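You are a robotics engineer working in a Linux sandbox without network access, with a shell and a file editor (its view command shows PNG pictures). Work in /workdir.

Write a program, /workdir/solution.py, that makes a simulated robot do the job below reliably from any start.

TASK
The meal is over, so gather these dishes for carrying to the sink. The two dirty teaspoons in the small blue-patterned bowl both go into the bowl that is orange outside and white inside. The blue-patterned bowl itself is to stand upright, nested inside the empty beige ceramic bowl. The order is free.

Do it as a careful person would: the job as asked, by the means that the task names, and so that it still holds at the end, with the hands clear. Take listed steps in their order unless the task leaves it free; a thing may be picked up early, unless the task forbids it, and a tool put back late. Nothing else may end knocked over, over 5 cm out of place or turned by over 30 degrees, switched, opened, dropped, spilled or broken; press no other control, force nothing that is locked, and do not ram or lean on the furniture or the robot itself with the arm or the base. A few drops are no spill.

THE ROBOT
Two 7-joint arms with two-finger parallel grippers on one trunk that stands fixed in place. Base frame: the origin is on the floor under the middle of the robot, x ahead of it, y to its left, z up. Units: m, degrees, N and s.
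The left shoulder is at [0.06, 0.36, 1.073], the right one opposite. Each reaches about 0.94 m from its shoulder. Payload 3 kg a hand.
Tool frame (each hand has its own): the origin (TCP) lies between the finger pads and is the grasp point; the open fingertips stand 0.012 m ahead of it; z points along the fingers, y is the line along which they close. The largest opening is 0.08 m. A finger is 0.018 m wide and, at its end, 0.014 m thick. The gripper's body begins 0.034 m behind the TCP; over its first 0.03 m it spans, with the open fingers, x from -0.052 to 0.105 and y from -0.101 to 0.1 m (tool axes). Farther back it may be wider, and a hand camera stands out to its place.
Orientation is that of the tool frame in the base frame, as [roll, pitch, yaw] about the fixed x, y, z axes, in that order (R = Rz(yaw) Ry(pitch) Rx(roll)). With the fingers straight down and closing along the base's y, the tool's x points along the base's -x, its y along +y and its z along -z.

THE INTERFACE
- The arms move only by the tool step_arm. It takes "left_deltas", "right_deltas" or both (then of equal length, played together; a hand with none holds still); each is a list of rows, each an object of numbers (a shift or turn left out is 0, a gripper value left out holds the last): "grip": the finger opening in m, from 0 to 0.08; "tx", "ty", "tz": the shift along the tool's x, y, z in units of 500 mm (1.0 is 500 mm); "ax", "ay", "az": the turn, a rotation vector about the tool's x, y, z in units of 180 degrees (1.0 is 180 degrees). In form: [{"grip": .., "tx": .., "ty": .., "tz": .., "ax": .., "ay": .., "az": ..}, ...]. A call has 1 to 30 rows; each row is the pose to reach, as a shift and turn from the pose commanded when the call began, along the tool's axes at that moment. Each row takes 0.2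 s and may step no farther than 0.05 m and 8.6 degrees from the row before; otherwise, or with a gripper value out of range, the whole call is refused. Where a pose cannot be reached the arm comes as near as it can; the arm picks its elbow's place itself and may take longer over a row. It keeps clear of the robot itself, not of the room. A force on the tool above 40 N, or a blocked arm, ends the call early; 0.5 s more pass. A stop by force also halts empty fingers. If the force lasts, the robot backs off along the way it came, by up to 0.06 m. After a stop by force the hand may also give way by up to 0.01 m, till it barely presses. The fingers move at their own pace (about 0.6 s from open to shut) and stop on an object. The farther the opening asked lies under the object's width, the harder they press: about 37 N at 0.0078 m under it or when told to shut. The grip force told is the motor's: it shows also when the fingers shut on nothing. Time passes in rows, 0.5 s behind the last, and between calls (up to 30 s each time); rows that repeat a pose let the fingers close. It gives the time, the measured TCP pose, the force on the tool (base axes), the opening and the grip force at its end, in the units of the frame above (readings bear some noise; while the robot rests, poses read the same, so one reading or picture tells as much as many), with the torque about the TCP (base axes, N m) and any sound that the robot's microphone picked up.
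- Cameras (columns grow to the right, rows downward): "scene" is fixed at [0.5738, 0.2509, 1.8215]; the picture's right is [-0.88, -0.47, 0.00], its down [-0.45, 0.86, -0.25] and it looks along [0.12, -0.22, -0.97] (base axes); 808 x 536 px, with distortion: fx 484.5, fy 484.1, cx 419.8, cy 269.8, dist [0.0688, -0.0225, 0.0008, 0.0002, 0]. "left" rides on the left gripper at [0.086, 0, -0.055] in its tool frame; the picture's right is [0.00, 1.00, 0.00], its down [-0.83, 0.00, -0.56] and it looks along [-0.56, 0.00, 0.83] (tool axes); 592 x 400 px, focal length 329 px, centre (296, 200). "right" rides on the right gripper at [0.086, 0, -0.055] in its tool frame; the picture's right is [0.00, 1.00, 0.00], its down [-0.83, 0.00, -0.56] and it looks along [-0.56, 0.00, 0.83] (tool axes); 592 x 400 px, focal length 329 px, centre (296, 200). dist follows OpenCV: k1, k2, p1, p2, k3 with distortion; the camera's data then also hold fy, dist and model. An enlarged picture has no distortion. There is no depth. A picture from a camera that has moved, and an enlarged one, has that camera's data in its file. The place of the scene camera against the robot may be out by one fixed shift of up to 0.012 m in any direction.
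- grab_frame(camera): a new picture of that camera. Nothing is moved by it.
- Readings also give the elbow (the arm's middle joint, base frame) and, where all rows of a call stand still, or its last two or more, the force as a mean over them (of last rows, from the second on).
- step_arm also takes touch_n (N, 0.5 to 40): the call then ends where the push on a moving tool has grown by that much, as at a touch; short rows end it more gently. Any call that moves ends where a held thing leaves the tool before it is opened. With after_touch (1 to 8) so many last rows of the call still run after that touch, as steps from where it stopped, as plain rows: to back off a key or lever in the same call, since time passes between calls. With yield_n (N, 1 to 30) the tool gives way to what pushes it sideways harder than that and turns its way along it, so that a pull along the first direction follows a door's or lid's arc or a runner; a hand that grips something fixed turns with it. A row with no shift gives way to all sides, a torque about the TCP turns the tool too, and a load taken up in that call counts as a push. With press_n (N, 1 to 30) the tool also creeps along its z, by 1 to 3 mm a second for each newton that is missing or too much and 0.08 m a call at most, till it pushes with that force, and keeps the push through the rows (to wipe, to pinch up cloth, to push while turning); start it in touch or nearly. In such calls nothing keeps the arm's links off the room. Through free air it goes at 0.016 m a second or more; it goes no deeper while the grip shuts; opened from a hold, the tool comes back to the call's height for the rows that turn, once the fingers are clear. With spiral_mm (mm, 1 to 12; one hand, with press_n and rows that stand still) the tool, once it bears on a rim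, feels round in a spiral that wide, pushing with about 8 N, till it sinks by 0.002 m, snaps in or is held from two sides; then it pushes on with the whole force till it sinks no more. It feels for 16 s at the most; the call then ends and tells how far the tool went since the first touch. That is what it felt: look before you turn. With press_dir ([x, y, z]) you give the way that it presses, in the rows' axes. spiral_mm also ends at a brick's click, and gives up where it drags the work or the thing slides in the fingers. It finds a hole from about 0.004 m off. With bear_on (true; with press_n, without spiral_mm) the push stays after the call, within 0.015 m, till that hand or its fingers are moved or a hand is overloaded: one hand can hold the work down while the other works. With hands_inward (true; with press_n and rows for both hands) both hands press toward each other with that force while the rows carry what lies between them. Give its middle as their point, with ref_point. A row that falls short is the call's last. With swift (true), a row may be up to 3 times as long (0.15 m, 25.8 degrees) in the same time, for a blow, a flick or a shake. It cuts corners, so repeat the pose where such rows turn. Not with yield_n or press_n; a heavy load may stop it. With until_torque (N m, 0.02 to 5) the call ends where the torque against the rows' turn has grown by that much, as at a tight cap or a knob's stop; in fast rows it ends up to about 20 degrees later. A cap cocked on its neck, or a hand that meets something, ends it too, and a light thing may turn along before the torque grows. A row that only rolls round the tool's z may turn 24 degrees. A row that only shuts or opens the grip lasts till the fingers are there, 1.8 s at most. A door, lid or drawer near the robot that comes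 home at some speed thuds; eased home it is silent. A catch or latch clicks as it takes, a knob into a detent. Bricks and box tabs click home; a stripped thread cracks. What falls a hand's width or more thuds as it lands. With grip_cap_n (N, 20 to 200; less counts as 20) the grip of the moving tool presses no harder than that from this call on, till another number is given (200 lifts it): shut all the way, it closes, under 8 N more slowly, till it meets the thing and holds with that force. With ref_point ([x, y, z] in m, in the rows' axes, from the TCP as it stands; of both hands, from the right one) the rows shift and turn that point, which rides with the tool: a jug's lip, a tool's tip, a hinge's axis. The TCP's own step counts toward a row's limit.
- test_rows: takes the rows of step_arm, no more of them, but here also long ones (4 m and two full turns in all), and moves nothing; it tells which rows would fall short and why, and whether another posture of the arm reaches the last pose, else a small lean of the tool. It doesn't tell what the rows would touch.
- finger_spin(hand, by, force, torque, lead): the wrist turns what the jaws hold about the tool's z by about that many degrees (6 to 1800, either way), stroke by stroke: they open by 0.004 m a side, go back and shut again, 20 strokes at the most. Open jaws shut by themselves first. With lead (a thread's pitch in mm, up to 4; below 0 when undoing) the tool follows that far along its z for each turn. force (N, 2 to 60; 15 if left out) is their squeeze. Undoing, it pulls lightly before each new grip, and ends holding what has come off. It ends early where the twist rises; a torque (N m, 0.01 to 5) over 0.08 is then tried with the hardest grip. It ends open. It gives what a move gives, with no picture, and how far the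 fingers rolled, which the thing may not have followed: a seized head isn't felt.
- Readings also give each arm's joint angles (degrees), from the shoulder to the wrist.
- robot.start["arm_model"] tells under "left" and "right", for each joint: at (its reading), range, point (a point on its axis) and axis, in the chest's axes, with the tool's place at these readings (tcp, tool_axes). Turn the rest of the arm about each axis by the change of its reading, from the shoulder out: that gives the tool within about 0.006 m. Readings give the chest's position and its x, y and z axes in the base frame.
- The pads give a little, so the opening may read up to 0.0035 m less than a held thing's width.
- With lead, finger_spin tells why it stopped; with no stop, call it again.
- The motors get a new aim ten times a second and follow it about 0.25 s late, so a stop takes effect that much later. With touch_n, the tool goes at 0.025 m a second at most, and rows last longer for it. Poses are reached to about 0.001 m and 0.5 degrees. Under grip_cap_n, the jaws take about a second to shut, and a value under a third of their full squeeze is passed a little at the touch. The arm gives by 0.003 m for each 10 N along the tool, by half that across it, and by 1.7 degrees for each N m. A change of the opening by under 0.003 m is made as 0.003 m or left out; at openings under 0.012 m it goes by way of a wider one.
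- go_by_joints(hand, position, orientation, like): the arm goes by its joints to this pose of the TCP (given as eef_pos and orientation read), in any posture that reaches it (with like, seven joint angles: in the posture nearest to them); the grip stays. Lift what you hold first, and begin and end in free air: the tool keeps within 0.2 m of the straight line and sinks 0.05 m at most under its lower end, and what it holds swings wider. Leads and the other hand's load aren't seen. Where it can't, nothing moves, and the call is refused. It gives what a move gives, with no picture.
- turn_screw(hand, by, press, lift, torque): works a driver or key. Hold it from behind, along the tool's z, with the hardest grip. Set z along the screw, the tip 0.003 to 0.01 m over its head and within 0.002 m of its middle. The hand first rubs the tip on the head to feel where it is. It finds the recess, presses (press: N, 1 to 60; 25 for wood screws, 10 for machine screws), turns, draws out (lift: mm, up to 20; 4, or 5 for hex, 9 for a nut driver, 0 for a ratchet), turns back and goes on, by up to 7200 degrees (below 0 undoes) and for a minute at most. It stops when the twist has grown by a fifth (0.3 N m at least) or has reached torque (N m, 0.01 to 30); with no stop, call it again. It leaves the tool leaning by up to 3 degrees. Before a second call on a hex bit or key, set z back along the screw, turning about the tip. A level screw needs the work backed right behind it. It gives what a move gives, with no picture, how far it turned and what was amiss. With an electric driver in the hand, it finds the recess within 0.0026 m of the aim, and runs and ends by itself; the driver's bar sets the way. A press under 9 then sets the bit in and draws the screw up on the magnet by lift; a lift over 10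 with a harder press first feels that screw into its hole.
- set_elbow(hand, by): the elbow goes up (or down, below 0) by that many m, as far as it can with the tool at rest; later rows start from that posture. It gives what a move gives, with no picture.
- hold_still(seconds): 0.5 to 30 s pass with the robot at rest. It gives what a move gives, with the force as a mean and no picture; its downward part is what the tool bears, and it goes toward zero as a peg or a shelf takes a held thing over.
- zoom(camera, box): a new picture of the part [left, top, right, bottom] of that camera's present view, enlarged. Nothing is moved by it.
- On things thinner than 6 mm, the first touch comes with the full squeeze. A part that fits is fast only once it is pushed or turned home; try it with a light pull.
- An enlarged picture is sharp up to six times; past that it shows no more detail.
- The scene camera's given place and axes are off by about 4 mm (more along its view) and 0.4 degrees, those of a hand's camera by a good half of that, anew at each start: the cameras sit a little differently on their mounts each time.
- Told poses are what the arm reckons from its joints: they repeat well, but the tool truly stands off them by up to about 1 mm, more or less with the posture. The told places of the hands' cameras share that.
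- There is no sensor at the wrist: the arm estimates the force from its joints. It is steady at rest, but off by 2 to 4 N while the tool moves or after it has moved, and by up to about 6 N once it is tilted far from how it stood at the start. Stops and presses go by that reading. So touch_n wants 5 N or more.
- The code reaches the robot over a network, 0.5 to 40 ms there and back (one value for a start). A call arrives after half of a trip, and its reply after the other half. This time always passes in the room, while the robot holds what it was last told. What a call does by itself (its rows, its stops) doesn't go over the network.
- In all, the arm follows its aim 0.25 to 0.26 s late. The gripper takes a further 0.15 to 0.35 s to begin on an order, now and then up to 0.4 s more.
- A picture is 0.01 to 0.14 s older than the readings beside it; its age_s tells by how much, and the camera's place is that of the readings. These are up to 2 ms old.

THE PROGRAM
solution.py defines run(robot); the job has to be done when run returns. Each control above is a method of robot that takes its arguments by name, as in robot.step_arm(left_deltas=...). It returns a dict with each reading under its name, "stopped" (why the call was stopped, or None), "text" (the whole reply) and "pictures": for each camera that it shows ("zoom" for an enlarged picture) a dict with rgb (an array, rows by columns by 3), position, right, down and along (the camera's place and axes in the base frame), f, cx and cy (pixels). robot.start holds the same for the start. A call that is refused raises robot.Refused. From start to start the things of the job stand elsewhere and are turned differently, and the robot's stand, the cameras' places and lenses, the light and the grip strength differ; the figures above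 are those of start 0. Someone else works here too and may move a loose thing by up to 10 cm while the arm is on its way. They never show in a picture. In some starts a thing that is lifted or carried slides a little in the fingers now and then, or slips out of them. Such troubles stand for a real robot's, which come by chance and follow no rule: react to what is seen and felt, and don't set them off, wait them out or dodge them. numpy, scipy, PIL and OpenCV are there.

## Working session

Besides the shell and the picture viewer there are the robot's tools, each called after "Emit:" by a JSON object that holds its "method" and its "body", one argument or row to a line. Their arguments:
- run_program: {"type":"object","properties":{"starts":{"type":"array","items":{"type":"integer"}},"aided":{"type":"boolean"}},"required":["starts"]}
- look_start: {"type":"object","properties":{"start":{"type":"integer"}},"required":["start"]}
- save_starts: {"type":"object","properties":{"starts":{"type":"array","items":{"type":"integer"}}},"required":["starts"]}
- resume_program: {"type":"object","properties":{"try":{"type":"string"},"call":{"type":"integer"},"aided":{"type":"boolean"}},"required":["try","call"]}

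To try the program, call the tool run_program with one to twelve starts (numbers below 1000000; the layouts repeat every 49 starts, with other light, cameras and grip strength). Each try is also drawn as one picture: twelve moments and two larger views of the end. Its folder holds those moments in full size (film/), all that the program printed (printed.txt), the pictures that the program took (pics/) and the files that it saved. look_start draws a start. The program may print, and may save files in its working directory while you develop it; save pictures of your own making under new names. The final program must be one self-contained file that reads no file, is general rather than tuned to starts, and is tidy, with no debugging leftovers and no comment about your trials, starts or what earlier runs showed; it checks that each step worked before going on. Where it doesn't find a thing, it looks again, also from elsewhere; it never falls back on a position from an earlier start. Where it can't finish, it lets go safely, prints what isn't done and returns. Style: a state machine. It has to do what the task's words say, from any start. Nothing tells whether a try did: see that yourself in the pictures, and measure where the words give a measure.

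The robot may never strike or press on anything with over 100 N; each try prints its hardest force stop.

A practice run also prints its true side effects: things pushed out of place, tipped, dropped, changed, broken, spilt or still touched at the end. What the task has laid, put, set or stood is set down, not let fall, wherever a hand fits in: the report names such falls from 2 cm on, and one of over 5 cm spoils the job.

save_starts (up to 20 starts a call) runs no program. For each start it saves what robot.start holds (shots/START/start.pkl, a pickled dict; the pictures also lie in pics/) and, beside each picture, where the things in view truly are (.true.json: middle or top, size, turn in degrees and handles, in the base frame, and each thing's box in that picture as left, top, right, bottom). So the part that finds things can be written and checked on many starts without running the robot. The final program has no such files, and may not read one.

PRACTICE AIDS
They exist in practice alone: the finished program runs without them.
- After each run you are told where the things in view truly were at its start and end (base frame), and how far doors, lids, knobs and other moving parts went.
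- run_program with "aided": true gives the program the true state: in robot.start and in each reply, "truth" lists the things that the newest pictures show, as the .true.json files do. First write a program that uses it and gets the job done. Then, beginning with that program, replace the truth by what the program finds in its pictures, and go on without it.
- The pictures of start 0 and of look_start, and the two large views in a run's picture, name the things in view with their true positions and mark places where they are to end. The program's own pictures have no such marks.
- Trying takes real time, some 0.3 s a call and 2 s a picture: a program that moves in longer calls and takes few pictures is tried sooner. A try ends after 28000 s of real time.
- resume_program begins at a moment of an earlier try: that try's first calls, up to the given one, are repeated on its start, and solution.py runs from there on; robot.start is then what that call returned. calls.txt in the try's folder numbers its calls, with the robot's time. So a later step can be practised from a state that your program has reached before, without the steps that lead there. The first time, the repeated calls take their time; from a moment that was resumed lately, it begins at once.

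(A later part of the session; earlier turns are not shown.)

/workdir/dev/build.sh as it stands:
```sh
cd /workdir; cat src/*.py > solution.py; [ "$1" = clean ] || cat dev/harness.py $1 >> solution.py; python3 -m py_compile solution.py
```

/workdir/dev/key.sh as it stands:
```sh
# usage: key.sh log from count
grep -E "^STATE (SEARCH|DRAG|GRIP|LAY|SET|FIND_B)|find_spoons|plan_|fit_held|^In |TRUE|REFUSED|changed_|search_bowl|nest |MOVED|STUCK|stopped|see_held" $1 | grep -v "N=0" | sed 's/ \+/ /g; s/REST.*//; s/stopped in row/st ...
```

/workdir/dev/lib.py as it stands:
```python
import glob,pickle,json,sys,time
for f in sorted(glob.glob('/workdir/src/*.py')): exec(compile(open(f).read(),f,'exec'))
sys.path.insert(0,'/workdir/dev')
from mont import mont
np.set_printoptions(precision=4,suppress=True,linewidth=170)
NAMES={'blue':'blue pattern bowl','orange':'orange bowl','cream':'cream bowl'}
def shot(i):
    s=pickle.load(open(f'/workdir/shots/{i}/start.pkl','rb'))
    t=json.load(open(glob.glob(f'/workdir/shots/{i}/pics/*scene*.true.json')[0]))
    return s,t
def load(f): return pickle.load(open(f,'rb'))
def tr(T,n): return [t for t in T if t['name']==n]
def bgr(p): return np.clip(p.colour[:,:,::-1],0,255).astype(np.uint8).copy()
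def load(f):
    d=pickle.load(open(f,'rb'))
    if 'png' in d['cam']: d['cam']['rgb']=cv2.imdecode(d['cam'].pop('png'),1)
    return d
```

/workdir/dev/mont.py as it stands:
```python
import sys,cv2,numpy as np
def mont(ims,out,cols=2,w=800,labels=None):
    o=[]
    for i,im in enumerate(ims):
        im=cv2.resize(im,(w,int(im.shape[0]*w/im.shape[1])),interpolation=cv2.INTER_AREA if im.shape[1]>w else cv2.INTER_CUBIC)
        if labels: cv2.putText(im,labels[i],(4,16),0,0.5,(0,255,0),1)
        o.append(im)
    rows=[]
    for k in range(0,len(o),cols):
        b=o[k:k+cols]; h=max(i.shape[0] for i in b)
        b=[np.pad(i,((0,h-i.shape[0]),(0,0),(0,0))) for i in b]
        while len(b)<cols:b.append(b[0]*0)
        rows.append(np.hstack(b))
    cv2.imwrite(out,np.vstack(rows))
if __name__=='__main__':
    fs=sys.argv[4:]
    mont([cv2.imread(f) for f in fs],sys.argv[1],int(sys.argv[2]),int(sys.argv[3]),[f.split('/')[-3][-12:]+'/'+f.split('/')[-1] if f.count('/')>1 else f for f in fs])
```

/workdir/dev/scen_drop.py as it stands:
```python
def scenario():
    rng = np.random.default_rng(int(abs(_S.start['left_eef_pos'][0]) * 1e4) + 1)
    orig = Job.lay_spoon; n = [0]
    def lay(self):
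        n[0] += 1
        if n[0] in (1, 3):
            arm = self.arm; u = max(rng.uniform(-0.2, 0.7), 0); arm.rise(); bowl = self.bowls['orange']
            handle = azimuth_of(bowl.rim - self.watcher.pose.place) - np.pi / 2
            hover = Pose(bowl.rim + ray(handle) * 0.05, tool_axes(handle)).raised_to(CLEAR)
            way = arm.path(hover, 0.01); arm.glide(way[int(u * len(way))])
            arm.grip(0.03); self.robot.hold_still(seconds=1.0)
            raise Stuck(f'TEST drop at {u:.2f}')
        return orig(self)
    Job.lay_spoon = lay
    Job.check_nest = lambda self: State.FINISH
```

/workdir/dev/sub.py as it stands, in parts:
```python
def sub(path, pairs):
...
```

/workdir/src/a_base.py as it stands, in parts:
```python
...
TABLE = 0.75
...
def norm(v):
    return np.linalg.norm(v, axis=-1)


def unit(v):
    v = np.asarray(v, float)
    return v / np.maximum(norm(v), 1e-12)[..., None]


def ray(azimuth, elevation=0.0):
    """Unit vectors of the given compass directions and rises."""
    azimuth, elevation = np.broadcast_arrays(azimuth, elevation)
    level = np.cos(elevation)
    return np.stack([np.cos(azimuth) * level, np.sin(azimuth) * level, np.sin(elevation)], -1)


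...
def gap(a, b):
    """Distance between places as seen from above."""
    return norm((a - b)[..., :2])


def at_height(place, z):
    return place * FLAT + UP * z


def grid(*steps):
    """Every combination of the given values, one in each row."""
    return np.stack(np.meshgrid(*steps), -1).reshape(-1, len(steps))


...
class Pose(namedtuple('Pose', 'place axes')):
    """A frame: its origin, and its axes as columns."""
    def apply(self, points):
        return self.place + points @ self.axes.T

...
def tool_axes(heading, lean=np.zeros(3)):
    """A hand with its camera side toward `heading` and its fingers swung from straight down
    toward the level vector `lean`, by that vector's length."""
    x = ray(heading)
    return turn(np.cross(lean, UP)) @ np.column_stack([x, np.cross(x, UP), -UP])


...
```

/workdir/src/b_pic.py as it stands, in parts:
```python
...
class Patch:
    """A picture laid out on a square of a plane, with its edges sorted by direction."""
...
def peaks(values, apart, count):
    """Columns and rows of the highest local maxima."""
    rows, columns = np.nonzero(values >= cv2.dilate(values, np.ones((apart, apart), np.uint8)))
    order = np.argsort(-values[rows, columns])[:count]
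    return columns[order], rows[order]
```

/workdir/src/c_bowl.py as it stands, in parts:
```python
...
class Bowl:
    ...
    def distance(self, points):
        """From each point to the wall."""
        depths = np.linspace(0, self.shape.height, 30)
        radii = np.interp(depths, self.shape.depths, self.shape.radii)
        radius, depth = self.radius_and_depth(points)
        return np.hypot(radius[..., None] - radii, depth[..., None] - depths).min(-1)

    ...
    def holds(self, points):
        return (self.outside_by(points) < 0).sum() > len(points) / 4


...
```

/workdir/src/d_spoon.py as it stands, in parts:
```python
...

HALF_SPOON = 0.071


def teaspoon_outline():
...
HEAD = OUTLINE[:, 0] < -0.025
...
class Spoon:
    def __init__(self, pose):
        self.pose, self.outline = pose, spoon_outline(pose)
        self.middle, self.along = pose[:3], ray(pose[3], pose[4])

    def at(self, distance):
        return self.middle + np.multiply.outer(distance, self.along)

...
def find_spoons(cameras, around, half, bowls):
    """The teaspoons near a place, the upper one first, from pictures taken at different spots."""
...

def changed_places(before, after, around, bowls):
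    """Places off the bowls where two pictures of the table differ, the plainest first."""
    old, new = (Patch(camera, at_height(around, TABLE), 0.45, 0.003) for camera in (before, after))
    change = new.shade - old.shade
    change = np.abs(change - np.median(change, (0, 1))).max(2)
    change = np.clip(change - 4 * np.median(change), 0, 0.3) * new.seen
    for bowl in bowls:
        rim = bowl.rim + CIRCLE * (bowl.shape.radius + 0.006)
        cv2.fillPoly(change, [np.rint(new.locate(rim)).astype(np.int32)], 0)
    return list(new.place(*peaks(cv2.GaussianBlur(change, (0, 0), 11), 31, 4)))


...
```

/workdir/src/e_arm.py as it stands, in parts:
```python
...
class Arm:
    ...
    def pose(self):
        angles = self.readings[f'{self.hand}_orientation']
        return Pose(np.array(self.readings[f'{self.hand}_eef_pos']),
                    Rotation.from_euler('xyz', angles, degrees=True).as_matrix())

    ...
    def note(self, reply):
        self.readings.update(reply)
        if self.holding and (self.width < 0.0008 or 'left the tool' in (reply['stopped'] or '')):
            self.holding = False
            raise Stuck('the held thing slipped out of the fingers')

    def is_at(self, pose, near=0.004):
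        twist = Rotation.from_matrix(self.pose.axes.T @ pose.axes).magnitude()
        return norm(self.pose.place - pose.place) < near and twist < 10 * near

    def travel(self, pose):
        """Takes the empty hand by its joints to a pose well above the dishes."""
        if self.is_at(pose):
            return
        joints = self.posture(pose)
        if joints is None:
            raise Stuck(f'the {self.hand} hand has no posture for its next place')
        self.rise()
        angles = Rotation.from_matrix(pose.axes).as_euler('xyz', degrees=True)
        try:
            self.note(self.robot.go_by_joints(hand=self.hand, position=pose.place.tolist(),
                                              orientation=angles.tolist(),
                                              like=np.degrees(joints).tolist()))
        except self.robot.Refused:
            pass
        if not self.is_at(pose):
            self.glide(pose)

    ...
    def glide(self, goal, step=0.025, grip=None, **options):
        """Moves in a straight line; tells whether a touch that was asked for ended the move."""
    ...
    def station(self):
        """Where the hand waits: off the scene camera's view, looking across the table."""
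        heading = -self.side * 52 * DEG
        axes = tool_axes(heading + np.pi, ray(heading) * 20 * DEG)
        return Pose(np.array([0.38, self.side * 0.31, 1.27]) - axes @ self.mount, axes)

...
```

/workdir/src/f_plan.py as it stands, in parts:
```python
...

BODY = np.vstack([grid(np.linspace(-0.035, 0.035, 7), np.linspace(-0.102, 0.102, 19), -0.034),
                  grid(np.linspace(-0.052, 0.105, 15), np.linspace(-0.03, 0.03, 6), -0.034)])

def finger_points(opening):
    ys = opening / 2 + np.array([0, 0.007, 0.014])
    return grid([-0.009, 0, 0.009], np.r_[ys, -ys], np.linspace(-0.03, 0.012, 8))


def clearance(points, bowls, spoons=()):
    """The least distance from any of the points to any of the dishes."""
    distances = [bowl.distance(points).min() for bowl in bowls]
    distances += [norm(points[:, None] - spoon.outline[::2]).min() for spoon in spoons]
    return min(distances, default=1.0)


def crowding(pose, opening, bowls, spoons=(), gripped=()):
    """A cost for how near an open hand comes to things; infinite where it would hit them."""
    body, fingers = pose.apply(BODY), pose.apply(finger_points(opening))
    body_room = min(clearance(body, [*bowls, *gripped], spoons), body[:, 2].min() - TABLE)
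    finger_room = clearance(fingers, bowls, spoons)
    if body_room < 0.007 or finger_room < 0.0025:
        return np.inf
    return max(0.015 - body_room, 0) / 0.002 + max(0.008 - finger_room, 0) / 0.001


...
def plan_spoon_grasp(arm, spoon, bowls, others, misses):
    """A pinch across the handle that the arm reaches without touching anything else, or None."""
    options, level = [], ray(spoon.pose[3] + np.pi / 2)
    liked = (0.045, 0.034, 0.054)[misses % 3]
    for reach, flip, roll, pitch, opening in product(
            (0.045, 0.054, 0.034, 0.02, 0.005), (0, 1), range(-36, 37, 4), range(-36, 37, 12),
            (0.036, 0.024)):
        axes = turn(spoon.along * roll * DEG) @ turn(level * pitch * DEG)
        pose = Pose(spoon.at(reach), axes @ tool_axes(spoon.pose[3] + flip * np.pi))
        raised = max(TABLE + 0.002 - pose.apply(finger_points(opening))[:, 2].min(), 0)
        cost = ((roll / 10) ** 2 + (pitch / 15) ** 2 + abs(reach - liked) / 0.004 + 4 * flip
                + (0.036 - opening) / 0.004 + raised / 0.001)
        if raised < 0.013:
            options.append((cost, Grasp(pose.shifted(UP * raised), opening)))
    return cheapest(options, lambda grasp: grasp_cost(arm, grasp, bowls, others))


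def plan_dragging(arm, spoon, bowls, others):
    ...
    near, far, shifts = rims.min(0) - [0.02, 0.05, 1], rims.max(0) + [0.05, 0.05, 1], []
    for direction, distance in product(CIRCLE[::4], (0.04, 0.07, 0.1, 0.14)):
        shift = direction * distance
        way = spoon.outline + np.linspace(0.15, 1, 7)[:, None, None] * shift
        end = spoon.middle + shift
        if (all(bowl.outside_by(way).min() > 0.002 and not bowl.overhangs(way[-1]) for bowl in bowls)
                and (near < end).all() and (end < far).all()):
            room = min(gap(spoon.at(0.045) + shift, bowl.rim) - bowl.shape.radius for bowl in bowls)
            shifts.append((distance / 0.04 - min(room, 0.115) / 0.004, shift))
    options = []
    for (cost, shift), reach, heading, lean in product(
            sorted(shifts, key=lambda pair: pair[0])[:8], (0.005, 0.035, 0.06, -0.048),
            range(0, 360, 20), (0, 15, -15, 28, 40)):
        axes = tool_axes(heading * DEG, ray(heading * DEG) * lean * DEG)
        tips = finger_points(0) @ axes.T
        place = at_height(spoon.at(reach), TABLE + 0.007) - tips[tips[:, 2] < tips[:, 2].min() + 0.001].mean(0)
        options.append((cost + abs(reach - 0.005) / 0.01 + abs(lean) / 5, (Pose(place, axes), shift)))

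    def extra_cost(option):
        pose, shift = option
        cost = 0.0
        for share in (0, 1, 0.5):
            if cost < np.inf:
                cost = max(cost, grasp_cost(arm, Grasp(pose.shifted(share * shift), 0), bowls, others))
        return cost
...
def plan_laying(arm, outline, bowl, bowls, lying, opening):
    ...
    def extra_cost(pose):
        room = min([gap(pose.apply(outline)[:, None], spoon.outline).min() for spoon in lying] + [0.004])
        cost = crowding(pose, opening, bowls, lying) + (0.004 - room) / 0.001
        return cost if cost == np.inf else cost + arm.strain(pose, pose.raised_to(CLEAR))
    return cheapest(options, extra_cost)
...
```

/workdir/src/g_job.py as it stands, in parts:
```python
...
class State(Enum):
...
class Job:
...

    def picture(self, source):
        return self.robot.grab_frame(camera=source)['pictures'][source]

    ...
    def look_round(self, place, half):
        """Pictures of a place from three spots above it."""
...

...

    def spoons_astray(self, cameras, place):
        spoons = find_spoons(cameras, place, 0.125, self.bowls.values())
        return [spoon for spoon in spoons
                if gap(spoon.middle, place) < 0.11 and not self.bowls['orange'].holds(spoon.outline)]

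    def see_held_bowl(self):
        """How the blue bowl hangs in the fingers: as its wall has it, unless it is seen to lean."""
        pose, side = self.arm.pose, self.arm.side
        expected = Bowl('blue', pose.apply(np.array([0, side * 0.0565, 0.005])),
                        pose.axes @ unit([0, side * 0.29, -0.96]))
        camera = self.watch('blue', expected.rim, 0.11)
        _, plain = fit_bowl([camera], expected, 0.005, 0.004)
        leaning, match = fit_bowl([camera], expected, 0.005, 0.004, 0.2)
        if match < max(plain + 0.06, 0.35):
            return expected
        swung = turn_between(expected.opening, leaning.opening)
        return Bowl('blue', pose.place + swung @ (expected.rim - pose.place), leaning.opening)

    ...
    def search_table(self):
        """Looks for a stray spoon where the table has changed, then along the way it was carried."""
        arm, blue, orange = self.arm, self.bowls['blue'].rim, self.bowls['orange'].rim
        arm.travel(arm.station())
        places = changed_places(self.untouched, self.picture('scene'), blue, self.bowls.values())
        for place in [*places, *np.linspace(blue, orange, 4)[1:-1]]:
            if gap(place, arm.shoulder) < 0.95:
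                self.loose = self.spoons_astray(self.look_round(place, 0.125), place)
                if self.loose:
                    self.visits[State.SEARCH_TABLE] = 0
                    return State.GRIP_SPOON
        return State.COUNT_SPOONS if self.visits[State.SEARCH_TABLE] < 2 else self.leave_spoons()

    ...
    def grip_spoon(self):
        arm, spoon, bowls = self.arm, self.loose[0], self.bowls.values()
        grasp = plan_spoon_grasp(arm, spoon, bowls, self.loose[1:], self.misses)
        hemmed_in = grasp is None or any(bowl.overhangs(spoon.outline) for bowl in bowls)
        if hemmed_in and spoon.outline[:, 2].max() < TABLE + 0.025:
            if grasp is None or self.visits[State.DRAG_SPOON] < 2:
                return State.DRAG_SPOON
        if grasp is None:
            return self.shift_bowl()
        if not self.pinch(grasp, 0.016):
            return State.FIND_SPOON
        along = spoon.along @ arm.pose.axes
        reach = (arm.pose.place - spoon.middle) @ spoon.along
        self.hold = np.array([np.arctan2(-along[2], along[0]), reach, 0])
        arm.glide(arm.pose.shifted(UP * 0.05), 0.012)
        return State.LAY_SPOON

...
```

View /workdir/dev/v.png

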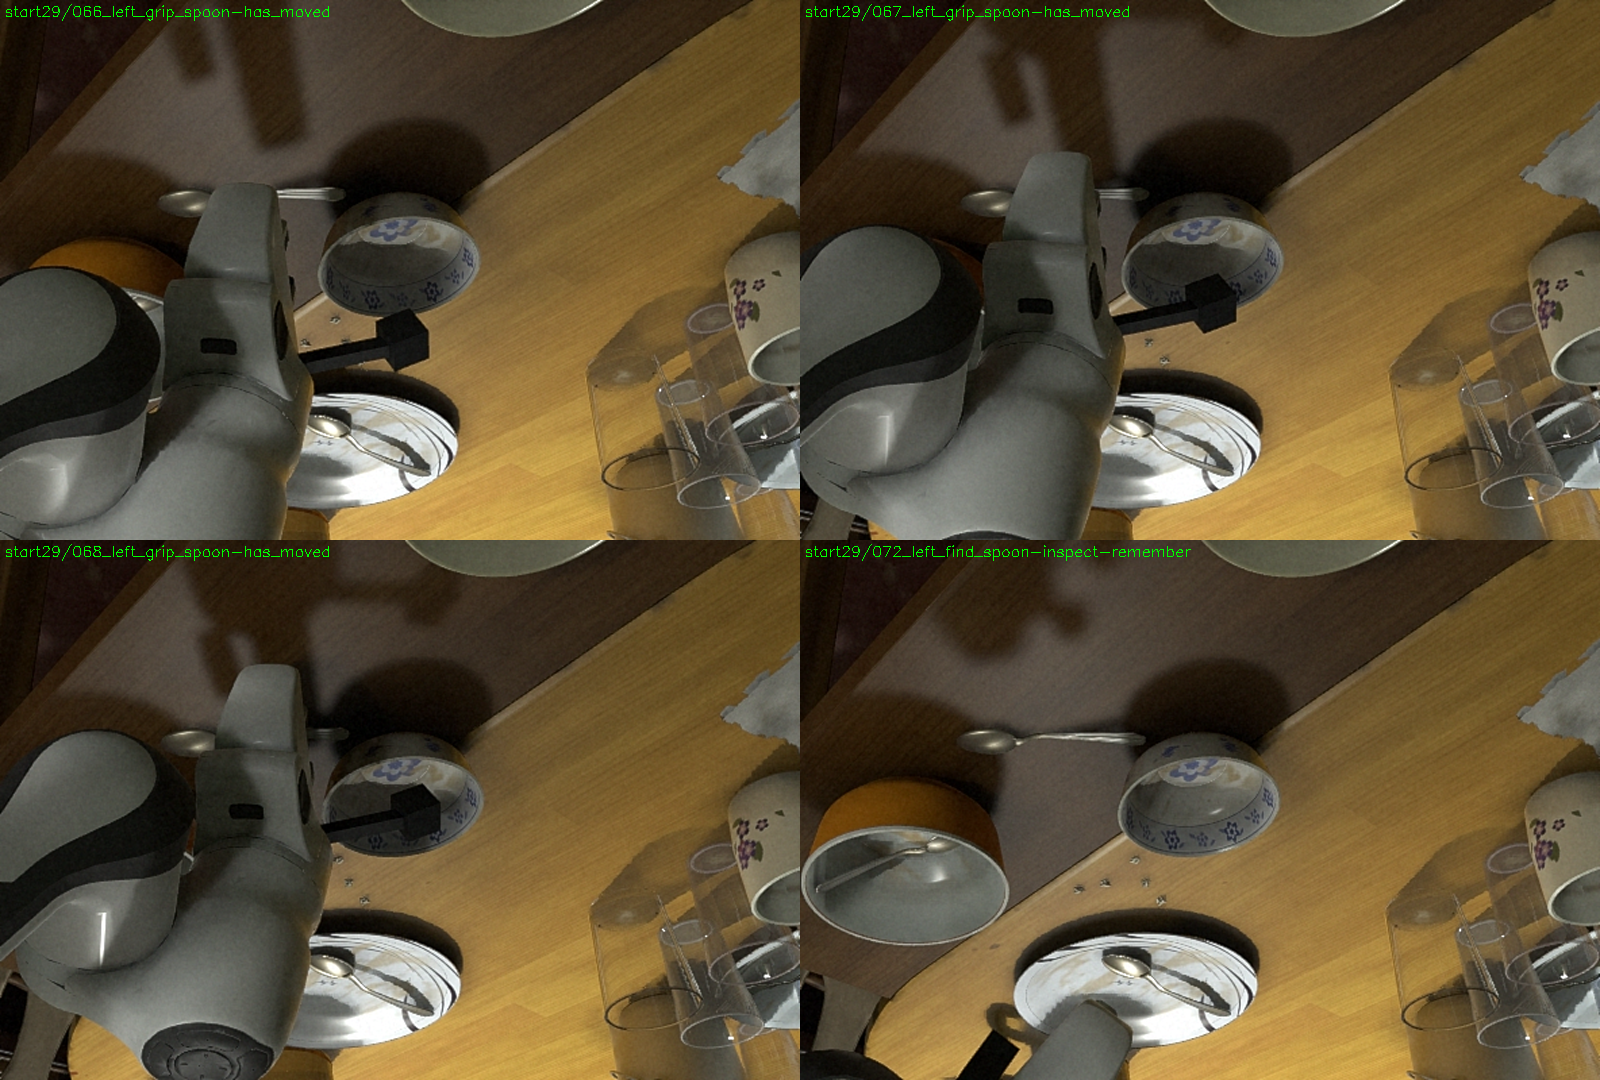

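```bash
cd /workdir && sh dev/key.sh runs/011_start1/log.txt 1 70
```

```text
 [9] find_spoons 8.9s N=2 [0.57 0.64] [ 0.7859 -0.0918 0.7929] [-104. 23. 1.] err [ 1. -1. 2.] 4 | [0.46 0.68] [ 0.8167 -0.0924 0.7932] [-64. 26. -13.] err [ 1. -1. 1.] 7 
STATE GRIP_SPOON
 [9] plan_spoon_grasp 0.7s [ 0.7757 -0.132 0.8104] hd -104 lean [ 0. 0. -0.] open 0.036
In LAY_SPOON, TEST drop at 0.00.
 [21] find_spoons 7.0s N=2 [0.56 0.59] [ 0.7746 -0.0974 0.7962] [-98. 25. -13.] err [ 2. -3. 1.] 7 | [0.41 0.72] [ 0.821 -0.0912 0.7923] [-64. 26. 4.] err [ 2. -2. 2.] 6 
STATE GRIP_SPOON
 [21] plan_spoon_grasp 0.6s [ 0.7692 -0.1377 0.8155] hd -98 lean [ 0. 0. -0.] open 0.036
STATE LAY_SPOON
 [27] fit_held_spoon 0.9s ('0.67 pitch 27 (exp 25) [ 0.0464 -0.0007] roll 0', ('miderr', array([-1., -0., 0.])))
 [27] plan_laying 0.4s [ 0.7167 -0.3065 0.8405] hd -149 lean [-15. -9. -0.]
 [33] find_spoons 5.1s N=1 [0.58 0.79] [ 0.7376 -0.2803 0.7853] [-158. 26. 4.] err [-2. -0. -1.] 2 
 [37] find_spoons 14.0s N=1 [0.58 0.69] [ 0.8209 -0.0904 0.7913] [-65. 27. 11.] err [ 1. -0. 2.] 3 
STATE GRIP_SPOON
 [37] plan_spoon_grasp 0.8s [ 0.8381 -0.1267 0.8115] hd -63 lean [ 9. -9. -0.] open 0.036
In LAY_SPOON, TEST drop at 0.12.
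 [45] find_spoons 5.1s N=1 [0.57 0.77] [ 0.7373 -0.2807 0.786 ] [-158. 25. 4.] err [-2. -1. -0.] 2 
 [49] find_spoons 5.1s N=1 [0.57 0.61] [ 0.7995 -0.1008 0.7941] [-73. 29. 1.] err [1. 1. 4.] 4 
STATE GRIP_SPOON
 [49] plan_spoon_grasp 0.3s [ 0.8112 -0.1384 0.8158] hd -73 lean [ 0. 0. -0.] open 0.036
STATE LAY_SPOON
 [55] fit_held_spoon 0.9s ('0.75 pitch 28 (exp 29) [ 0.0448 -0.004 ] roll 0', ('miderr', array([-2., -1., 2.])))
 [55] plan_laying 0.4s [ 0.7125 -0.3093 0.8328] hd -149 lean [-8. -5. -0.]
 [61] find_spoons 4.2s N=1 [0.65 0.71] [ 0.7399 -0.286 0.7889] [-155. 24. 3.] err [-2. -1. -1.] 3 
STATE SEARCH_TABLE
 [66] changed_places 0.0s [array([ 0.8246, -0.1445]), array([ 0.5126, -0.0455]), array([0.5216, 0.1825]), array([ 0.9206, -0.2885])]
 REFUSED go_by_joints it found no way there; nothing moved
In SEARCH_TABLE, the right hand was held up on its way.
 [79] find_spoons 4.1s N=1 [0.64 0.72] [ 0.7406 -0.2855 0.7894] [-155. 25. -3.] err [-2. -0. 0.] 2 
STATE SEARCH_TABLE
 [84] changed_places 0.0s [array([ 0.8247, -0.1446]), array([ 0.5157, -0.0396]), array([0.5307, 0.1524]), array([ 0.9537, -0.3666])]
 REFUSED go_by_joints it found no way there; nothing moved
 REFUSED go_by_joints it found no way there; nothing moved
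In SEARCH_TABLE, the right hand was held up on its way.
 [97] find_spoons 4.4s N=1 [0.68 0.73] [ 0.7401 -0.2859 0.7898] [-154. 24. 2.] err [-2. -1. 0.] 3 
STATE SEARCH_TABLE
 [102] changed_places 0.0s [array([ 0.8246, -0.1444]), array([ 0.5126, -0.0454]), array([0.5216, 0.1766]), array([ 0.9206, -0.2884])]
 REFUSED go_by_joints it found no way there; nothing moved
In SEARCH_TABLE, the right hand was held up on its way.
 [115] find_spoons 4.2s N=1 [0.65 0.72] [ 0.7404 -0.2862 0.7904] [-155. 24. 1.] err [-2. -2. 1.] 3 
STATE SEARCH_TABLE
 [120] changed_places 0.0s [array([ 0.8247, -0.1448]), array([ 0.5097, -0.0338]), array([ 0.9207, -0.2888]), array([ 0.9537, -0.3668])]
 [129] find_spoons 4.7s N=1 [0.36 0.5 ] [ 1.0093 -0.3052 0.763 ] [ 2. -11. 193.] err [348. -1. -54.] 401 
STATE GRIP_SPOON
 [129] plan_spoon_grasp 1.9s None
 [129] plan_better_place 0.0s [0.7607 0.0085 0.803 ]
STATE FIND_BOWL
STATE GRIP_BOWL
 [133] plan_bowl_grasp 0.0s [ 0.7452 -0.0676 0.792 ] hd -83 lean [16. 2. -0.] open 0.035
 [136] has_moved STUCK 0.29 0.27 0.29 0.20
In GRIP_BOWL, the blue bowl is out of sight.
 [141] find_spoons 5.7s N=1 [0.65 0.7 ] [ 0.7405 -0.2855 0.7899] [-155. 25. 2.] err [-2. -0. 1.] 2 
STATE SEARCH_TABLE
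 [146] changed_places 0.0s [array([ 0.8248, -0.1446]), array([ 0.5098, -0.0426]), array([0.5248, 0.1434]), array([ 0.9178, -0.2916])]
 REFUSED go_by_joints it found no way there; nothing moved
 REFUSED go_by_joints it found no way there; nothing moved
In SEARCH_TABLE, the right hand was held up on its way.
 [159] find_spoons 4.4s N=1 [0.65 0.71] [ 0.7403 -0.2859 0.7898] [-155. 24. 0.] err [-2. -1. 0.] 2 
STATE SEARCH_TABLE
 [164] changed_places 0.0s [array([ 0.8247, -0.1447]), array([ 0.5097, -0.0367]), array([ 0.9207, -0.2887]), array([ 0.9537, -0.3667])]
 [173] find_spoons 3.7s N=1 [0.39 0.49] [ 1.0092 -0.3046 0.7626] [ 2. -13. 193.] err [348. -1. -55.] 401 
STATE GRIP_SPOON
 [173] plan_spoon_grasp 1.7s None
 [173] plan_better_place 0.0s [0.7607 0.0086 0.803 ]
STATE FIND_BOWL
STATE GRIP_BOWL
 [177] plan_bowl_grasp 0.0s [ 0.745 -0.0674 0.792 ] hd -83 lean [16. 2. -0.] open 0.035
STATE SET_BOWL
 TRUE-MOVE blue [0.798, -0.06, 0.804] 1
 [181] see_held_bowl tilt 1.1 seen 1.7 err [ 1. -1. 1.] m 0.49 0.47
 [181] plan_setting 0.0s [0.7056 0.002 0.7914] hd -83 lean [17. 2. -0.]
 c385 step right t588.0 [0.7057, 0.0032, 0.7926] [32, 50, -2, 91, -12, 24, -56] F [0.1, -2.2, 0.4] w 0.0042 stop 8 (right hand): the force on the tool changed by as much as was asked; the 
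```

```bash
cd /workdir && sh dev/key.sh runs/011_start0/log.txt 1 70; cat dev/t13.py
```

```text
 [9] find_spoons 7.2s N=2 [0.56 0.61] [ 0.7849 -0.0403 0.7922] [-104. 23. -1.] err [-1. 1. 2.] 3 | [0.55 0.67] [ 0.8155 -0.0402 0.7938] [-64. 26. -11.] err [-0. 1. 2.] 8 
STATE GRIP_SPOON
 [9] plan_spoon_grasp 0.5s [ 0.7745 -0.0804 0.8099] hd -104 lean [ 0. 0. -0.] open 0.036
In LAY_SPOON, TEST drop at 0.45.
 [21] find_spoons 14.0s N=1 [0.55 0.67] [ 0.8163 -0.0409 0.7918] [-64. 27. 1.] err [0. 1. 3.] 3 
STATE GRIP_SPOON
 [21] plan_spoon_grasp 0.7s [ 0.8339 -0.077 0.8121] hd -61 lean [12. -7. -0.] open 0.036
STATE LAY_SPOON
 [27] fit_held_spoon 1.3s ('0.59 pitch 15 (exp 14) [ 0.045 -0.003] roll 0', ('miderr', array([-1., -0., 1.])))
 [27] plan_laying 0.3s [ 0.6167 -0.3277 0.8322] hd -158 lean [-21. -9. -0.]
 [33] find_spoons 4.5s N=1 [0.55 0.74] [ 0.6475 -0.3147 0.7911] [-159. 30. 5.] err [ 0. -1. -1.] 2 
STATE SEARCH_TABLE
 [38] changed_places 0.0s [array([ 0.7125, -0.1593]), array([ 0.8445, -0.1083]), array([0.4485, 0.0597]), array([0.4035, 0.2397])]
 [41] find_spoons 7.8s N=1 [0.8 0.85] [ 0.6937 -0.159 0.754 ] [-173. -3. 0.] err [ 1. 0. -5.] 7 
STATE GRIP_SPOON
 [41] plan_spoon_grasp 1.1s None
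STATE DRAG_SPOON
 [41] plan_dragging 3.2s [ 0.6876 -0.1616 0.7718] hd -120 lean [-14. -24. -0.] [-0.0181 0.0676 0. ]
 c95 step right t148.8 [0.6886, -0.1613, 0.7759] [22, 56, 0, 74, -18, 73, -29] F [0.3, -3.2, 1.7] w 0.0 stop 8 (right hand): the force on the tool changed by as much as was asked; the 
STATE SEARCH_TABLE
 [46] changed_places 0.0s [array([ 0.7094, -0.0992]), array([ 0.8444, -0.1082]), array([0.4604, 0.3538]), array([0.4064, 0.2398])]
 [49] find_spoons 4.3s N=1 [0.82 0.86] [ 0.6799 -0.1024 0.7554] [-171. -3. 1.] err [ 1. -1. -3.] 6 
STATE GRIP_SPOON
 [49] plan_spoon_grasp 0.7s [ 0.6749 -0.1032 0.7662] hd -171 lean [ 1. -4. -0.] open 0.036
In LAY_SPOON, TEST drop at 0.47.
 [57] find_spoons 4.2s N=1 [0.56 0.73] [ 0.6479 -0.3146 0.7905] [-159. 30. 5.] err [ 1. -1. -2.] 3 
STATE SEARCH_TABLE
 [62] changed_places 0.0s [array([ 0.6467, -0.2074]), array([ 0.8447, -0.1084]), array([0.4397, 0.1706]), array([0.4547, 0.0596])]
 [65] find_spoons 4.6s N=2 [0.44 0.7 ] [ 0.6282 -0.2004 0.7575] [-174. 5. 192.] err [-89. -10. -1.] 142 | [0.46 0.56] [ 0.6488 -0.3143 0.7922] [-159. 31. 8.] err [ 2. -1. 0.] 3 
STATE GRIP_SPOON
 [65] plan_spoon_grasp 0.7s None
STATE DRAG_SPOON
 [65] plan_dragging 1.0s [ 0.5931 -0.2033 0.772 ] hd -60 lean [ 20. -35. -0.] [0.0362 0.1352 0. ]
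STATE SEARCH_TABLE
 [70] changed_places 0.0s [array([ 0.6106, -0.1713]), array([ 0.8446, -0.1083]), array([0.4666, 0.3507]), array([0.3976, 0.2457])]
 [73] find_spoons 8.0s N=1 [0.53 0.84] [ 0.6405 -0.1683 0.758 ] [166. 5. 183.] err [-86. 21. -0.] 142 
STATE GRIP_SPOON
 [73] plan_spoon_grasp 0.8s [ 0.597 -0.1573 0.7739] hd 169 lean [ 8. -18. -0.] open 0.036
STATE SEARCH_TABLE
 [81] changed_places 0.0s [array([ 0.6077, -0.1744]), array([ 0.8447, -0.1084]), array([0.4637, 0.3536]), array([0.4457, 0.1706])]
 [84] find_spoons 3.4s N=1 [0.52 0.82] [ 0.6397 -0.1711 0.7575] [171. 4. 179.] err [-88. 14. -1.] 142 
STATE GRIP_SPOON
 [84] plan_spoon_grasp 0.6s [ 0.5865 -0.1628 0.7739] hd 174 lean [ 10. -17. -0.] open 0.036
STATE SEARCH_TABLE
 [92] changed_places 0.0s [array([ 0.6016, -0.1862]), array([ 0.8446, -0.1082]), array([0.4306, 0.0178]), array([0.4786, 0.3478])]
 [95] find_spoons 3.5s N=1 [0.53 0.83] [ 0.6389 -0.1751 0.758 ] [-177. 4. 188.] err [-89. -5. -1.] 142 
STATE GRIP_SPOON
 [95] plan_spoon_grasp 0.6s [ 0.585 -0.1782 0.7736] hd -173 lean [ 14. -19. -0.] open 0.024
STATE SEARCH_TABLE
 [103] changed_places 0.0s [array([ 0.6526, -0.1833]), array([ 0.8446, -0.1083]), array([0.4636, 0.3507]), array([0.4606, 0.0267])]
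 [106] find_spoons 3.5s N=1 [0.59 0.78] [ 0.6392 -0.178 0.7576] [-172. 4. 190.] err [-89. -13. -1.] 142 
STATE GRIP_SPOON
 [106] plan_spoon_grasp 0.9s None
STATE DRAG_SPOON
 [106] plan_dragging 1.1s [ 0.6341 -0.1779 0.772 ] hd -80 lean [ 7. -39. -0.] [0. 0.1 0. ]
 c255 step right t425.1 [0.6343, -0.1773, 0.7689] [29, 44, -3, 102, -45, 57, -41] F [0.7, -1.7, 4.6] w 0.0 stop 11 (right hand): the force on the tool changed by as much as was asked; the 
STATE SEARCH_TABLE
 [111] changed_places 0.0s [array([ 0.6076, -0.1893]), array([ 0.8446, -0.1083]), array([0.4426, 0.1617]), array([0.4456, 0.0657])]
 [114] find_spoons 3.6s N=1 [0.54 0.79] [ 0.6397 -0.1774 0.7583] [-172. 4. 191.] err [-88. -12. -0.] 142 
STATE GRIP_SPOON
 [114] plan_spoon_grasp 0.8s [ 0.5864 -0.1849 0.775 ] hd -168 lean [ 16. -21. -0.] open 0.024
STATE SEARCH_TABLE
 [122] changed_places 0.0s [array([ 0.6585, -0.1802]), array([ 0.8445, -0.1082]), array([0.4005, 0.2428]), array([0.4665, 0.3388])]
 [125] find_spoons 3.3s N=1 [0.53 0.82] [ 0.6397 -0.1815 0.7575] [-166. 4. 181.] err [-88. -21. -1.] 142 
STATE GRIP_SPOON
 [125] plan_spoon_grasp 0.7s None
STATE DRAG_SPOON
 [125] plan_dragging 0.9s [ 0.6347 -0.1819 0.772 ] hd -80 lean [ 7. -39. -0.] [0. 0.1 0. ]
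 c303 step right t511.7 [0.6344, -0.1814, 0.7685] [29, 44, -3, 102, -44, 57, -41] F [-0.2, -3.5, 2.8] w 0.0 stop 11 (right hand): the force on the tool changed by as much as was asked; the 
STATE SEARCH_TABLE
 [130] changed_places 0.0s [array([ 0.6135, -0.1893]), array([ 0.8445, -0.1083]), array([0.4335, 0.0177]), array([0.4755, 0.3477])]
exec(open('dev/lib.py').read())
import types
rng=np.random.default_rng(int(sys.argv[1])); from collections import Counter
C=Counter()
for k in range(int(sys.argv[2])):
    i=rng.integers(30); s,t=shot(i); T=t if isinstance(t,list) else t.get('things',t)
    robot=types.SimpleNamespace(start=s); arm=Arm(robot,'right',dict(s))
    B={n:Bowl(n,at_height(np.array(tr(T,NAMES[n])[0]['centre']),TABLE+SHAPES[n].height)) for n in NAMES}
    while True:
        u=rng.random()**2; c=B['blue'].rim*(1-u)+B['orange'].rim*u+[-0.03,-0.05,0]+rng.normal(0,0.06,3)
        sp=Spoon(np.r_[c[:2],TABLE+0.007,rng.uniform(-np.pi,np.pi),0,0])
        if all((b.outside_by(sp.outline)>0.002).all() for b in B.values()): break
    t0=time.time(); g=plan_spoon_grasp(arm,sp,list(B.values()),[],0); dt=time.time()-t0
    under=[n for n,b in B.items() if gap(sp.outline,b.rim).min()<b.shape.radius]
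    if g and under: g=None
    if g:
        sk=(heading_and_lean(g.pose.axes)[0]-sp.pose[3]+np.pi/2)%np.pi-np.pi/2
        r='square' if abs(sk)<0.15 else 'skew'
    else:
        t0=time.time(); g=plan_dragging(arm,sp,list(B.values()),[]); dt=time.time()-t0; g2=g and plan_spoon_grasp(arm,Spoon(sp.pose+np.r_[g[1],0,0,0]),list(B.values()),[],0)
        r='drag' if g2 else 'drag-nograsp' if g else 'none'
        if not g: print(i,'none',(sp.middle-B['orange'].rim).round(3),round(sp.pose[3]/DEG),sp.middle[:2],'free' if plan_spoon_grasp(arm,sp,[],[],0) else 'UNREACH',round(dt,1),flush=True)
    C[r]+=1; C['under',r]+=bool(under)
print(C)
```

```bash
cd /workdir && grep -c REFUSED runs/0{06,07,08,09,10}*/log.txt | grep -v ":0"; cat > /tmp/q.py <<'E'
exec(open('/workdir/dev/lib.py').read())
s,t=shot(0); T=t if isinstance(t,list) else t.get('things',t)
print(sorted({x['name'] for x in T}))
for i in range(30):
    s,t=shot(i); T=t if isinstance(t,list) else t.get('things',t)
    b=np.array(tr(T,NAMES['blue'])[0]['centre']); o=np.array(tr(T,NAMES['orange'])[0]['centre'])
    seg=np.linspace(b,o,50)
    print(i,[(x['name'][:14],round(gap(seg,np.array(x['centre'])).min(),3)) for x in T if 'centre' in x and gap(seg,np.array(x['centre'])).min()<0.26 and x['name'] not in NAMES.values() and 'teaspoon' not in x['name'] and 'rice' not in x['name']])
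E
python3 /tmp/q.py
```

```text
['blue pattern bowl', 'cream bowl', 'dirty teaspoon', 'orange bowl']
0 []
1 []
2 []
3 []
4 []
5 []
6 []
7 []
8 []
9 []
10 []
11 []
12 []
13 []
14 []
15 []
16 []
17 []
18 []
19 []
20 []
21 []
22 []
23 []
24 []
25 []
26 []
27 []
28 []
29 []grep: runs/006*/log.txt: No such file or directory
```

```bash
cd /workdir && grep -c REFUSED runs/0{07,08,09,10}*/log.txt | grep -v ":0"; cat > /tmp/q.py <<'E'
exec(open('/workdir/dev/lib.py').read())
r=[]
for i in range(30):
    s,t=shot(i); T=t if isinstance(t,list) else t.get('things',t)
    b=np.array(tr(T,NAMES['blue'])[0]['centre']); o=np.array(tr(T,NAMES['orange'])[0]['centre'])
    seg=np.linspace(b,o,50)
    r.append((round(gap(seg,b+[0.21,-0.245,0]).min(),3),i,(o-b)[:2]))
for x in sorted(r,key=lambda x:x[0]): print(x)
E
python3 /tmp/q.py
```

```text
(np.float64(0.237), 6, array([-0.038, -0.332]))
(np.float64(0.244), 12, array([-0.049, -0.326]))
(np.float64(0.255), 20, array([-0.065, -0.32 ]))
(np.float64(0.264), 1, array([-0.054, -0.21 ]))
(np.float64(0.266), 2, array([-0.079, -0.295]))
(np.float64(0.267), 8, array([-0.082, -0.298]))
(np.float64(0.271), 3, array([-0.093, -0.313]))
(np.float64(0.274), 9, array([-0.113, -0.359]))
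(np.float64(0.276), 7, array([-0.104, -0.319]))
(np.float64(0.278), 10, array([-0.083, -0.243]))
(np.float64(0.282), 28, array([-0.12 , -0.324]))
(np.float64(0.283), 26, array([-0.122, -0.326]))
(np.float64(0.284), 5, array([-0.138, -0.36 ]))
(np.float64(0.286), 22, array([-0.156, -0.391]))
(np.float64(0.288), 19, array([-0.165, -0.393]))
(np.float64(0.288), 24, array([-0.146, -0.35 ]))
(np.float64(0.293), 11, array([-0.139, -0.305]))
(np.float64(0.294), 13, array([-0.158, -0.336]))
(np.float64(0.298), 21, array([-0.171, -0.336]))
(np.float64(0.299), 0, array([-0.146, -0.283]))
(np.float64(0.299), 4, array([-0.135, -0.264]))
(np.float64(0.308), 18, array([-0.142, -0.226]))
(np.float64(0.31), 15, array([-0.158, -0.24 ]))
(np.float64(0.31), 29, array([-0.13 , -0.196]))
(np.float64(0.311), 27, array([-0.148, -0.222]))
(np.float64(0.318), 16, array([-0.16 , -0.192]))
(np.float64(0.318), 25, array([-0.154, -0.188]))
(np.float64(0.321), 23, array([-0.164, -0.177]))
(np.float64(0.323), 14, array([-0.183, -0.142]))
(np.float64(0.323), 17, array([-0.162, -0.147]))
```

```bash
cd /workdir && cp -r src src_v011 && cat > /tmp/e.py <<'E'
exec(open('dev/sub.py').read())
sub('src/f_plan.py',[
(("BODY = np.vstack","def finger_points"),'''def shell(low, high):
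    """Points about a centimetre apart on the faces of a box."""
    points = grid(*(np.linspace(a, b, round((b - a) / 0.011) + 1) for a, b in zip(low, high)))
    return points[((points == low) | (points == high)).any(1)]


BODY = np.vstack([shell((-0.035, -0.102, -0.11), (0.035, 0.102, -0.034)),
                  shell((-0.052, -0.03, -0.11), (0.105, 0.03, -0.034))])


'''),
(('''    """The least distance from any of the points to any of the dishes."""''',"def crowding"),'''    """The least distance from any of the points to any of the dishes, where it is small."""
    def near(place):
        return points[norm(points - place) < 0.11]

    distances = [bowl.distance(near(bowl.rim)) for bowl in bowls]
    distances += [norm(near(spoon.middle)[:, None] - spoon.outline[::2]) for spoon in spoons]
    return min([1.0] + [distance.min(initial=1) for distance in distances])


'''),
("        pose = Pose(spoon.at(reach), axes @ tool_axes(spoon.pose[3] + flip * np.pi))\n        raised = max(TABLE + 0.002 -",
 "        place = at_height(spoon.at(reach), TABLE + 0.004) if spoon.on_table else spoon.at(reach)\n        pose = Pose(place, axes @ tool_axes(spoon.pose[3] + flip * np.pi))\n        raised = max(TABLE + 0.001 -"),
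("            shifts.append((distance / 0.04 - min(room, 0.115) / 0.004, shift))",
 "            stretch = max(gap(end, arm.shoulder) - 0.74, 0)\n            shifts.append((distance / 0.04 + (stretch - min(room, 0.115)) / 0.004, shift))"),
("        place = at_height(spoon.at(reach), TABLE + 0.007) - tips[tips[:, 2] < tips[:, 2].min() + 0.001].mean(0)\n        options.append((cost + abs(reach - 0.005) / 0.01 + abs(lean) / 5, (Pose(place, axes), shift)))",
 "        lowest = tips[tips[:, 2] < tips[:, 2].min() + 0.001].mean(0)\n        aim = at_height(spoon.at(reach), TABLE + 0.007) - 0.004 * unit(shift)\n        cost += abs(reach - 0.005) / 0.01 + abs(lean) / 5\n        options.append((cost, (Pose(aim - lowest, axes), shift)))"),
("        room = min([gap(pose.apply(outline)[:, None], spoon.outline).min() for spoon in lying] + [0.004])\n        cost = crowding(pose, opening, bowls, lying) + (0.004 - room) / 0.001\n",
 "        cost, corners = crowding(pose, opening, bowls, lying), pose.apply(outline)\n        for spoon in lying:\n            cost += max(0.003 - gap(corners[:, None], spoon.outline).min(), 0) / 0.001\n            cost += max(0.036 - gap(corners[HEAD].mean(0), spoon.at(-0.048)), 0) / 0.0015\n"),
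])
sub('src/d_spoon.py',[
("        self.middle, self.along = pose[:3], ray(pose[3], pose[4])\n","        self.middle, self.along = pose[:3], ray(pose[3], pose[4])\n        self.on_table = self.outline[:, 2].max() < TABLE + 0.025\n"),
(("def changed_places","    change = new.shade"),'''def changed_places(before, after, way, bowls):
    """Places near a way and off the bowls where two pictures of the table differ the most."""
    middle = at_height(way.mean(0), TABLE)
    old, new = (Patch(camera, middle, 0.42, 0.003) for camera in (before, after))
'''),
("    return list(new.place(*peaks(cv2.GaussianBlur(change, (0, 0), 11), 31, 4)))",
 "    places = new.place(*peaks(cv2.GaussianBlur(change, (0, 0), 11), 31, 20))\n    return [place for place in places if gap(way, place).min() < STRAY][:3]"),
("HALF_SPOON = 0.071\n","HALF_SPOON = 0.071\nSTRAY = 0.19  # the farthest that a fallen spoon is looked for from the way it was carried\n"),
])
sub('src/e_arm.py',[
(("        try:\n            self.note(self.robot.go_by","        if not self.is_at(pose):\n            self.glide(pose)"),'''        self.note(self.robot.go_by_joints(hand=self.hand, position=pose.place.tolist(),
                                          orientation=angles.tolist(),
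                                          like=np.degrees(joints).tolist()))
'''),
])
sub('src/g_job.py',[
(("    def spoons_astray","    def see_held_bowl"),'''    def spoons_astray(self, cameras, place):
        """The spoons near a place that belong to the job and aren't in the orange bowl."""
        return [spoon for spoon in find_spoons(cameras, place, 0.125, self.bowls.values())
                if gap(spoon.middle, place) < 0.11 and gap(spoon.middle, self.way()).min() < STRAY
                and not self.bowls['orange'].holds(spoon.outline)]

'''),
("    def picture(self, source):",'''    def way(self):
        """Places on the spoons' way from bowl to bowl."""
        return np.linspace(self.bowls['blue'].rim, self.bowls['orange'].rim, 16)

    def picture(self, source):'''),
(("        arm, blue, orange = self.arm, self.bowls['blue'].rim","        return State.COUNT_SPOONS if self.visits[State.SEARCH_TABLE]"),'''        arm, way = self.arm, self.way()
        arm.travel(arm.station())
        places = changed_places(self.untouched, self.picture('scene'), way, self.bowls.values())
        for place in [*places, way[5], way[10]]:
            if gap(place, arm.shoulder) < 0.95:
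                self.loose = self.spoons_astray(self.look_round(place, 0.125), place)
                if self.loose:
                    self.visits[State.SEARCH_TABLE] = 0
                    return State.GRIP_SPOON
'''),
("        if hemmed_in and spoon.outline[:, 2].max() < TABLE + 0.025:","        if hemmed_in and spoon.on_table:"),
])
E
cat dev/sub.py; python3 /tmp/e.py && sh dev/build.sh dev/scen_drop.py && (python3 dev/t13.py 1 60 & python3 dev/t13.py 2 60; wait)
```

```text
def sub(path, pairs):
    s=open(path).read()
    for a,b in pairs:
        if isinstance(a,tuple):
            i=s.index(a[0]); j=s.index(a[1],i) if a[1] else len(s); s=s[:i]+b+s[j:]
        else:
            assert a in s,a; s=s.replace(a,b)
    open(path,'w').write(s)
7 none [ 0.117  0.275 -0.068] 22 [ 0.8128 -0.1544] free 1.8
23 none [ 0.06   0.141 -0.068] -102 [ 0.7455 -0.0458] free 1.6
17 none [ 0.059  0.112 -0.068] 37 [ 0.7469 -0.0955] free 1.6
23 none [ 0.103  0.084 -0.068] -142 [ 0.7886 -0.1033] free 1.5
29 none [ 0.076  0.116 -0.068] 1 [ 0.7956 -0.1397] free 1.5
11 none [-0.125  0.008 -0.068] -110 [ 0.5858 -0.4073] free 0.0
1 none [ 0.068  0.062 -0.068] -78 [ 0.8137 -0.2081] free 1.2
2 none [ 0.005  0.101 -0.068] 25 [ 0.7761 -0.2042] free 1.6
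23 none [ 0.071  0.036 -0.068] -85 [ 0.7566 -0.1505] free 1.6
17 none [ 0.102  0.029 -0.068] 121 [ 0.7901 -0.1784] free 1.6
18 none [ 0.07   0.079 -0.068] 167 [ 0.7281 -0.2065] free 1.5
17 none [ 0.092 -0.017 -0.068] 80 [ 0.7795 -0.2242] free 1.5
16 none [ 0.075  0.119 -0.068] 27 [ 0.6652 -0.1835] free 1.5
18 none [ 0.156  0.168 -0.068] -161 [ 0.8141 -0.1177] free 1.9
27 none [ 0.167  0.165 -0.068] -1 [ 0.8186 -0.1671] free 2.1
29 none [ 0.193  0.139 -0.068] 57 [ 0.9127 -0.1167] UNREACH 2.6
29 none [ 0.198  0.019 -0.068] 41 [ 0.9183 -0.2375] UNREACH 6.8
23 none [ 0.101  0.174 -0.068] 51 [ 0.7865 -0.0131] free 1.7
23 none [ 0.149  0.062 -0.068] -47 [ 0.8348 -0.1246] free 2.1
Counter({'drag': 29, 'square': 16, ('under', 'drag'): 16, 'none': 10, 'drag-nograsp': 5, ('under', 'none'): 4, ('under', 'drag-nograsp'): 2, ('under', 'square'): 0})
Counter({'drag': 28, 'square': 20, ('under', 'drag'): 12, 'none': 9, ('under', 'none'): 6, 'drag-nograsp': 3, ('under', 'drag-nograsp'): 2, ('under', 'square'): 0})
```

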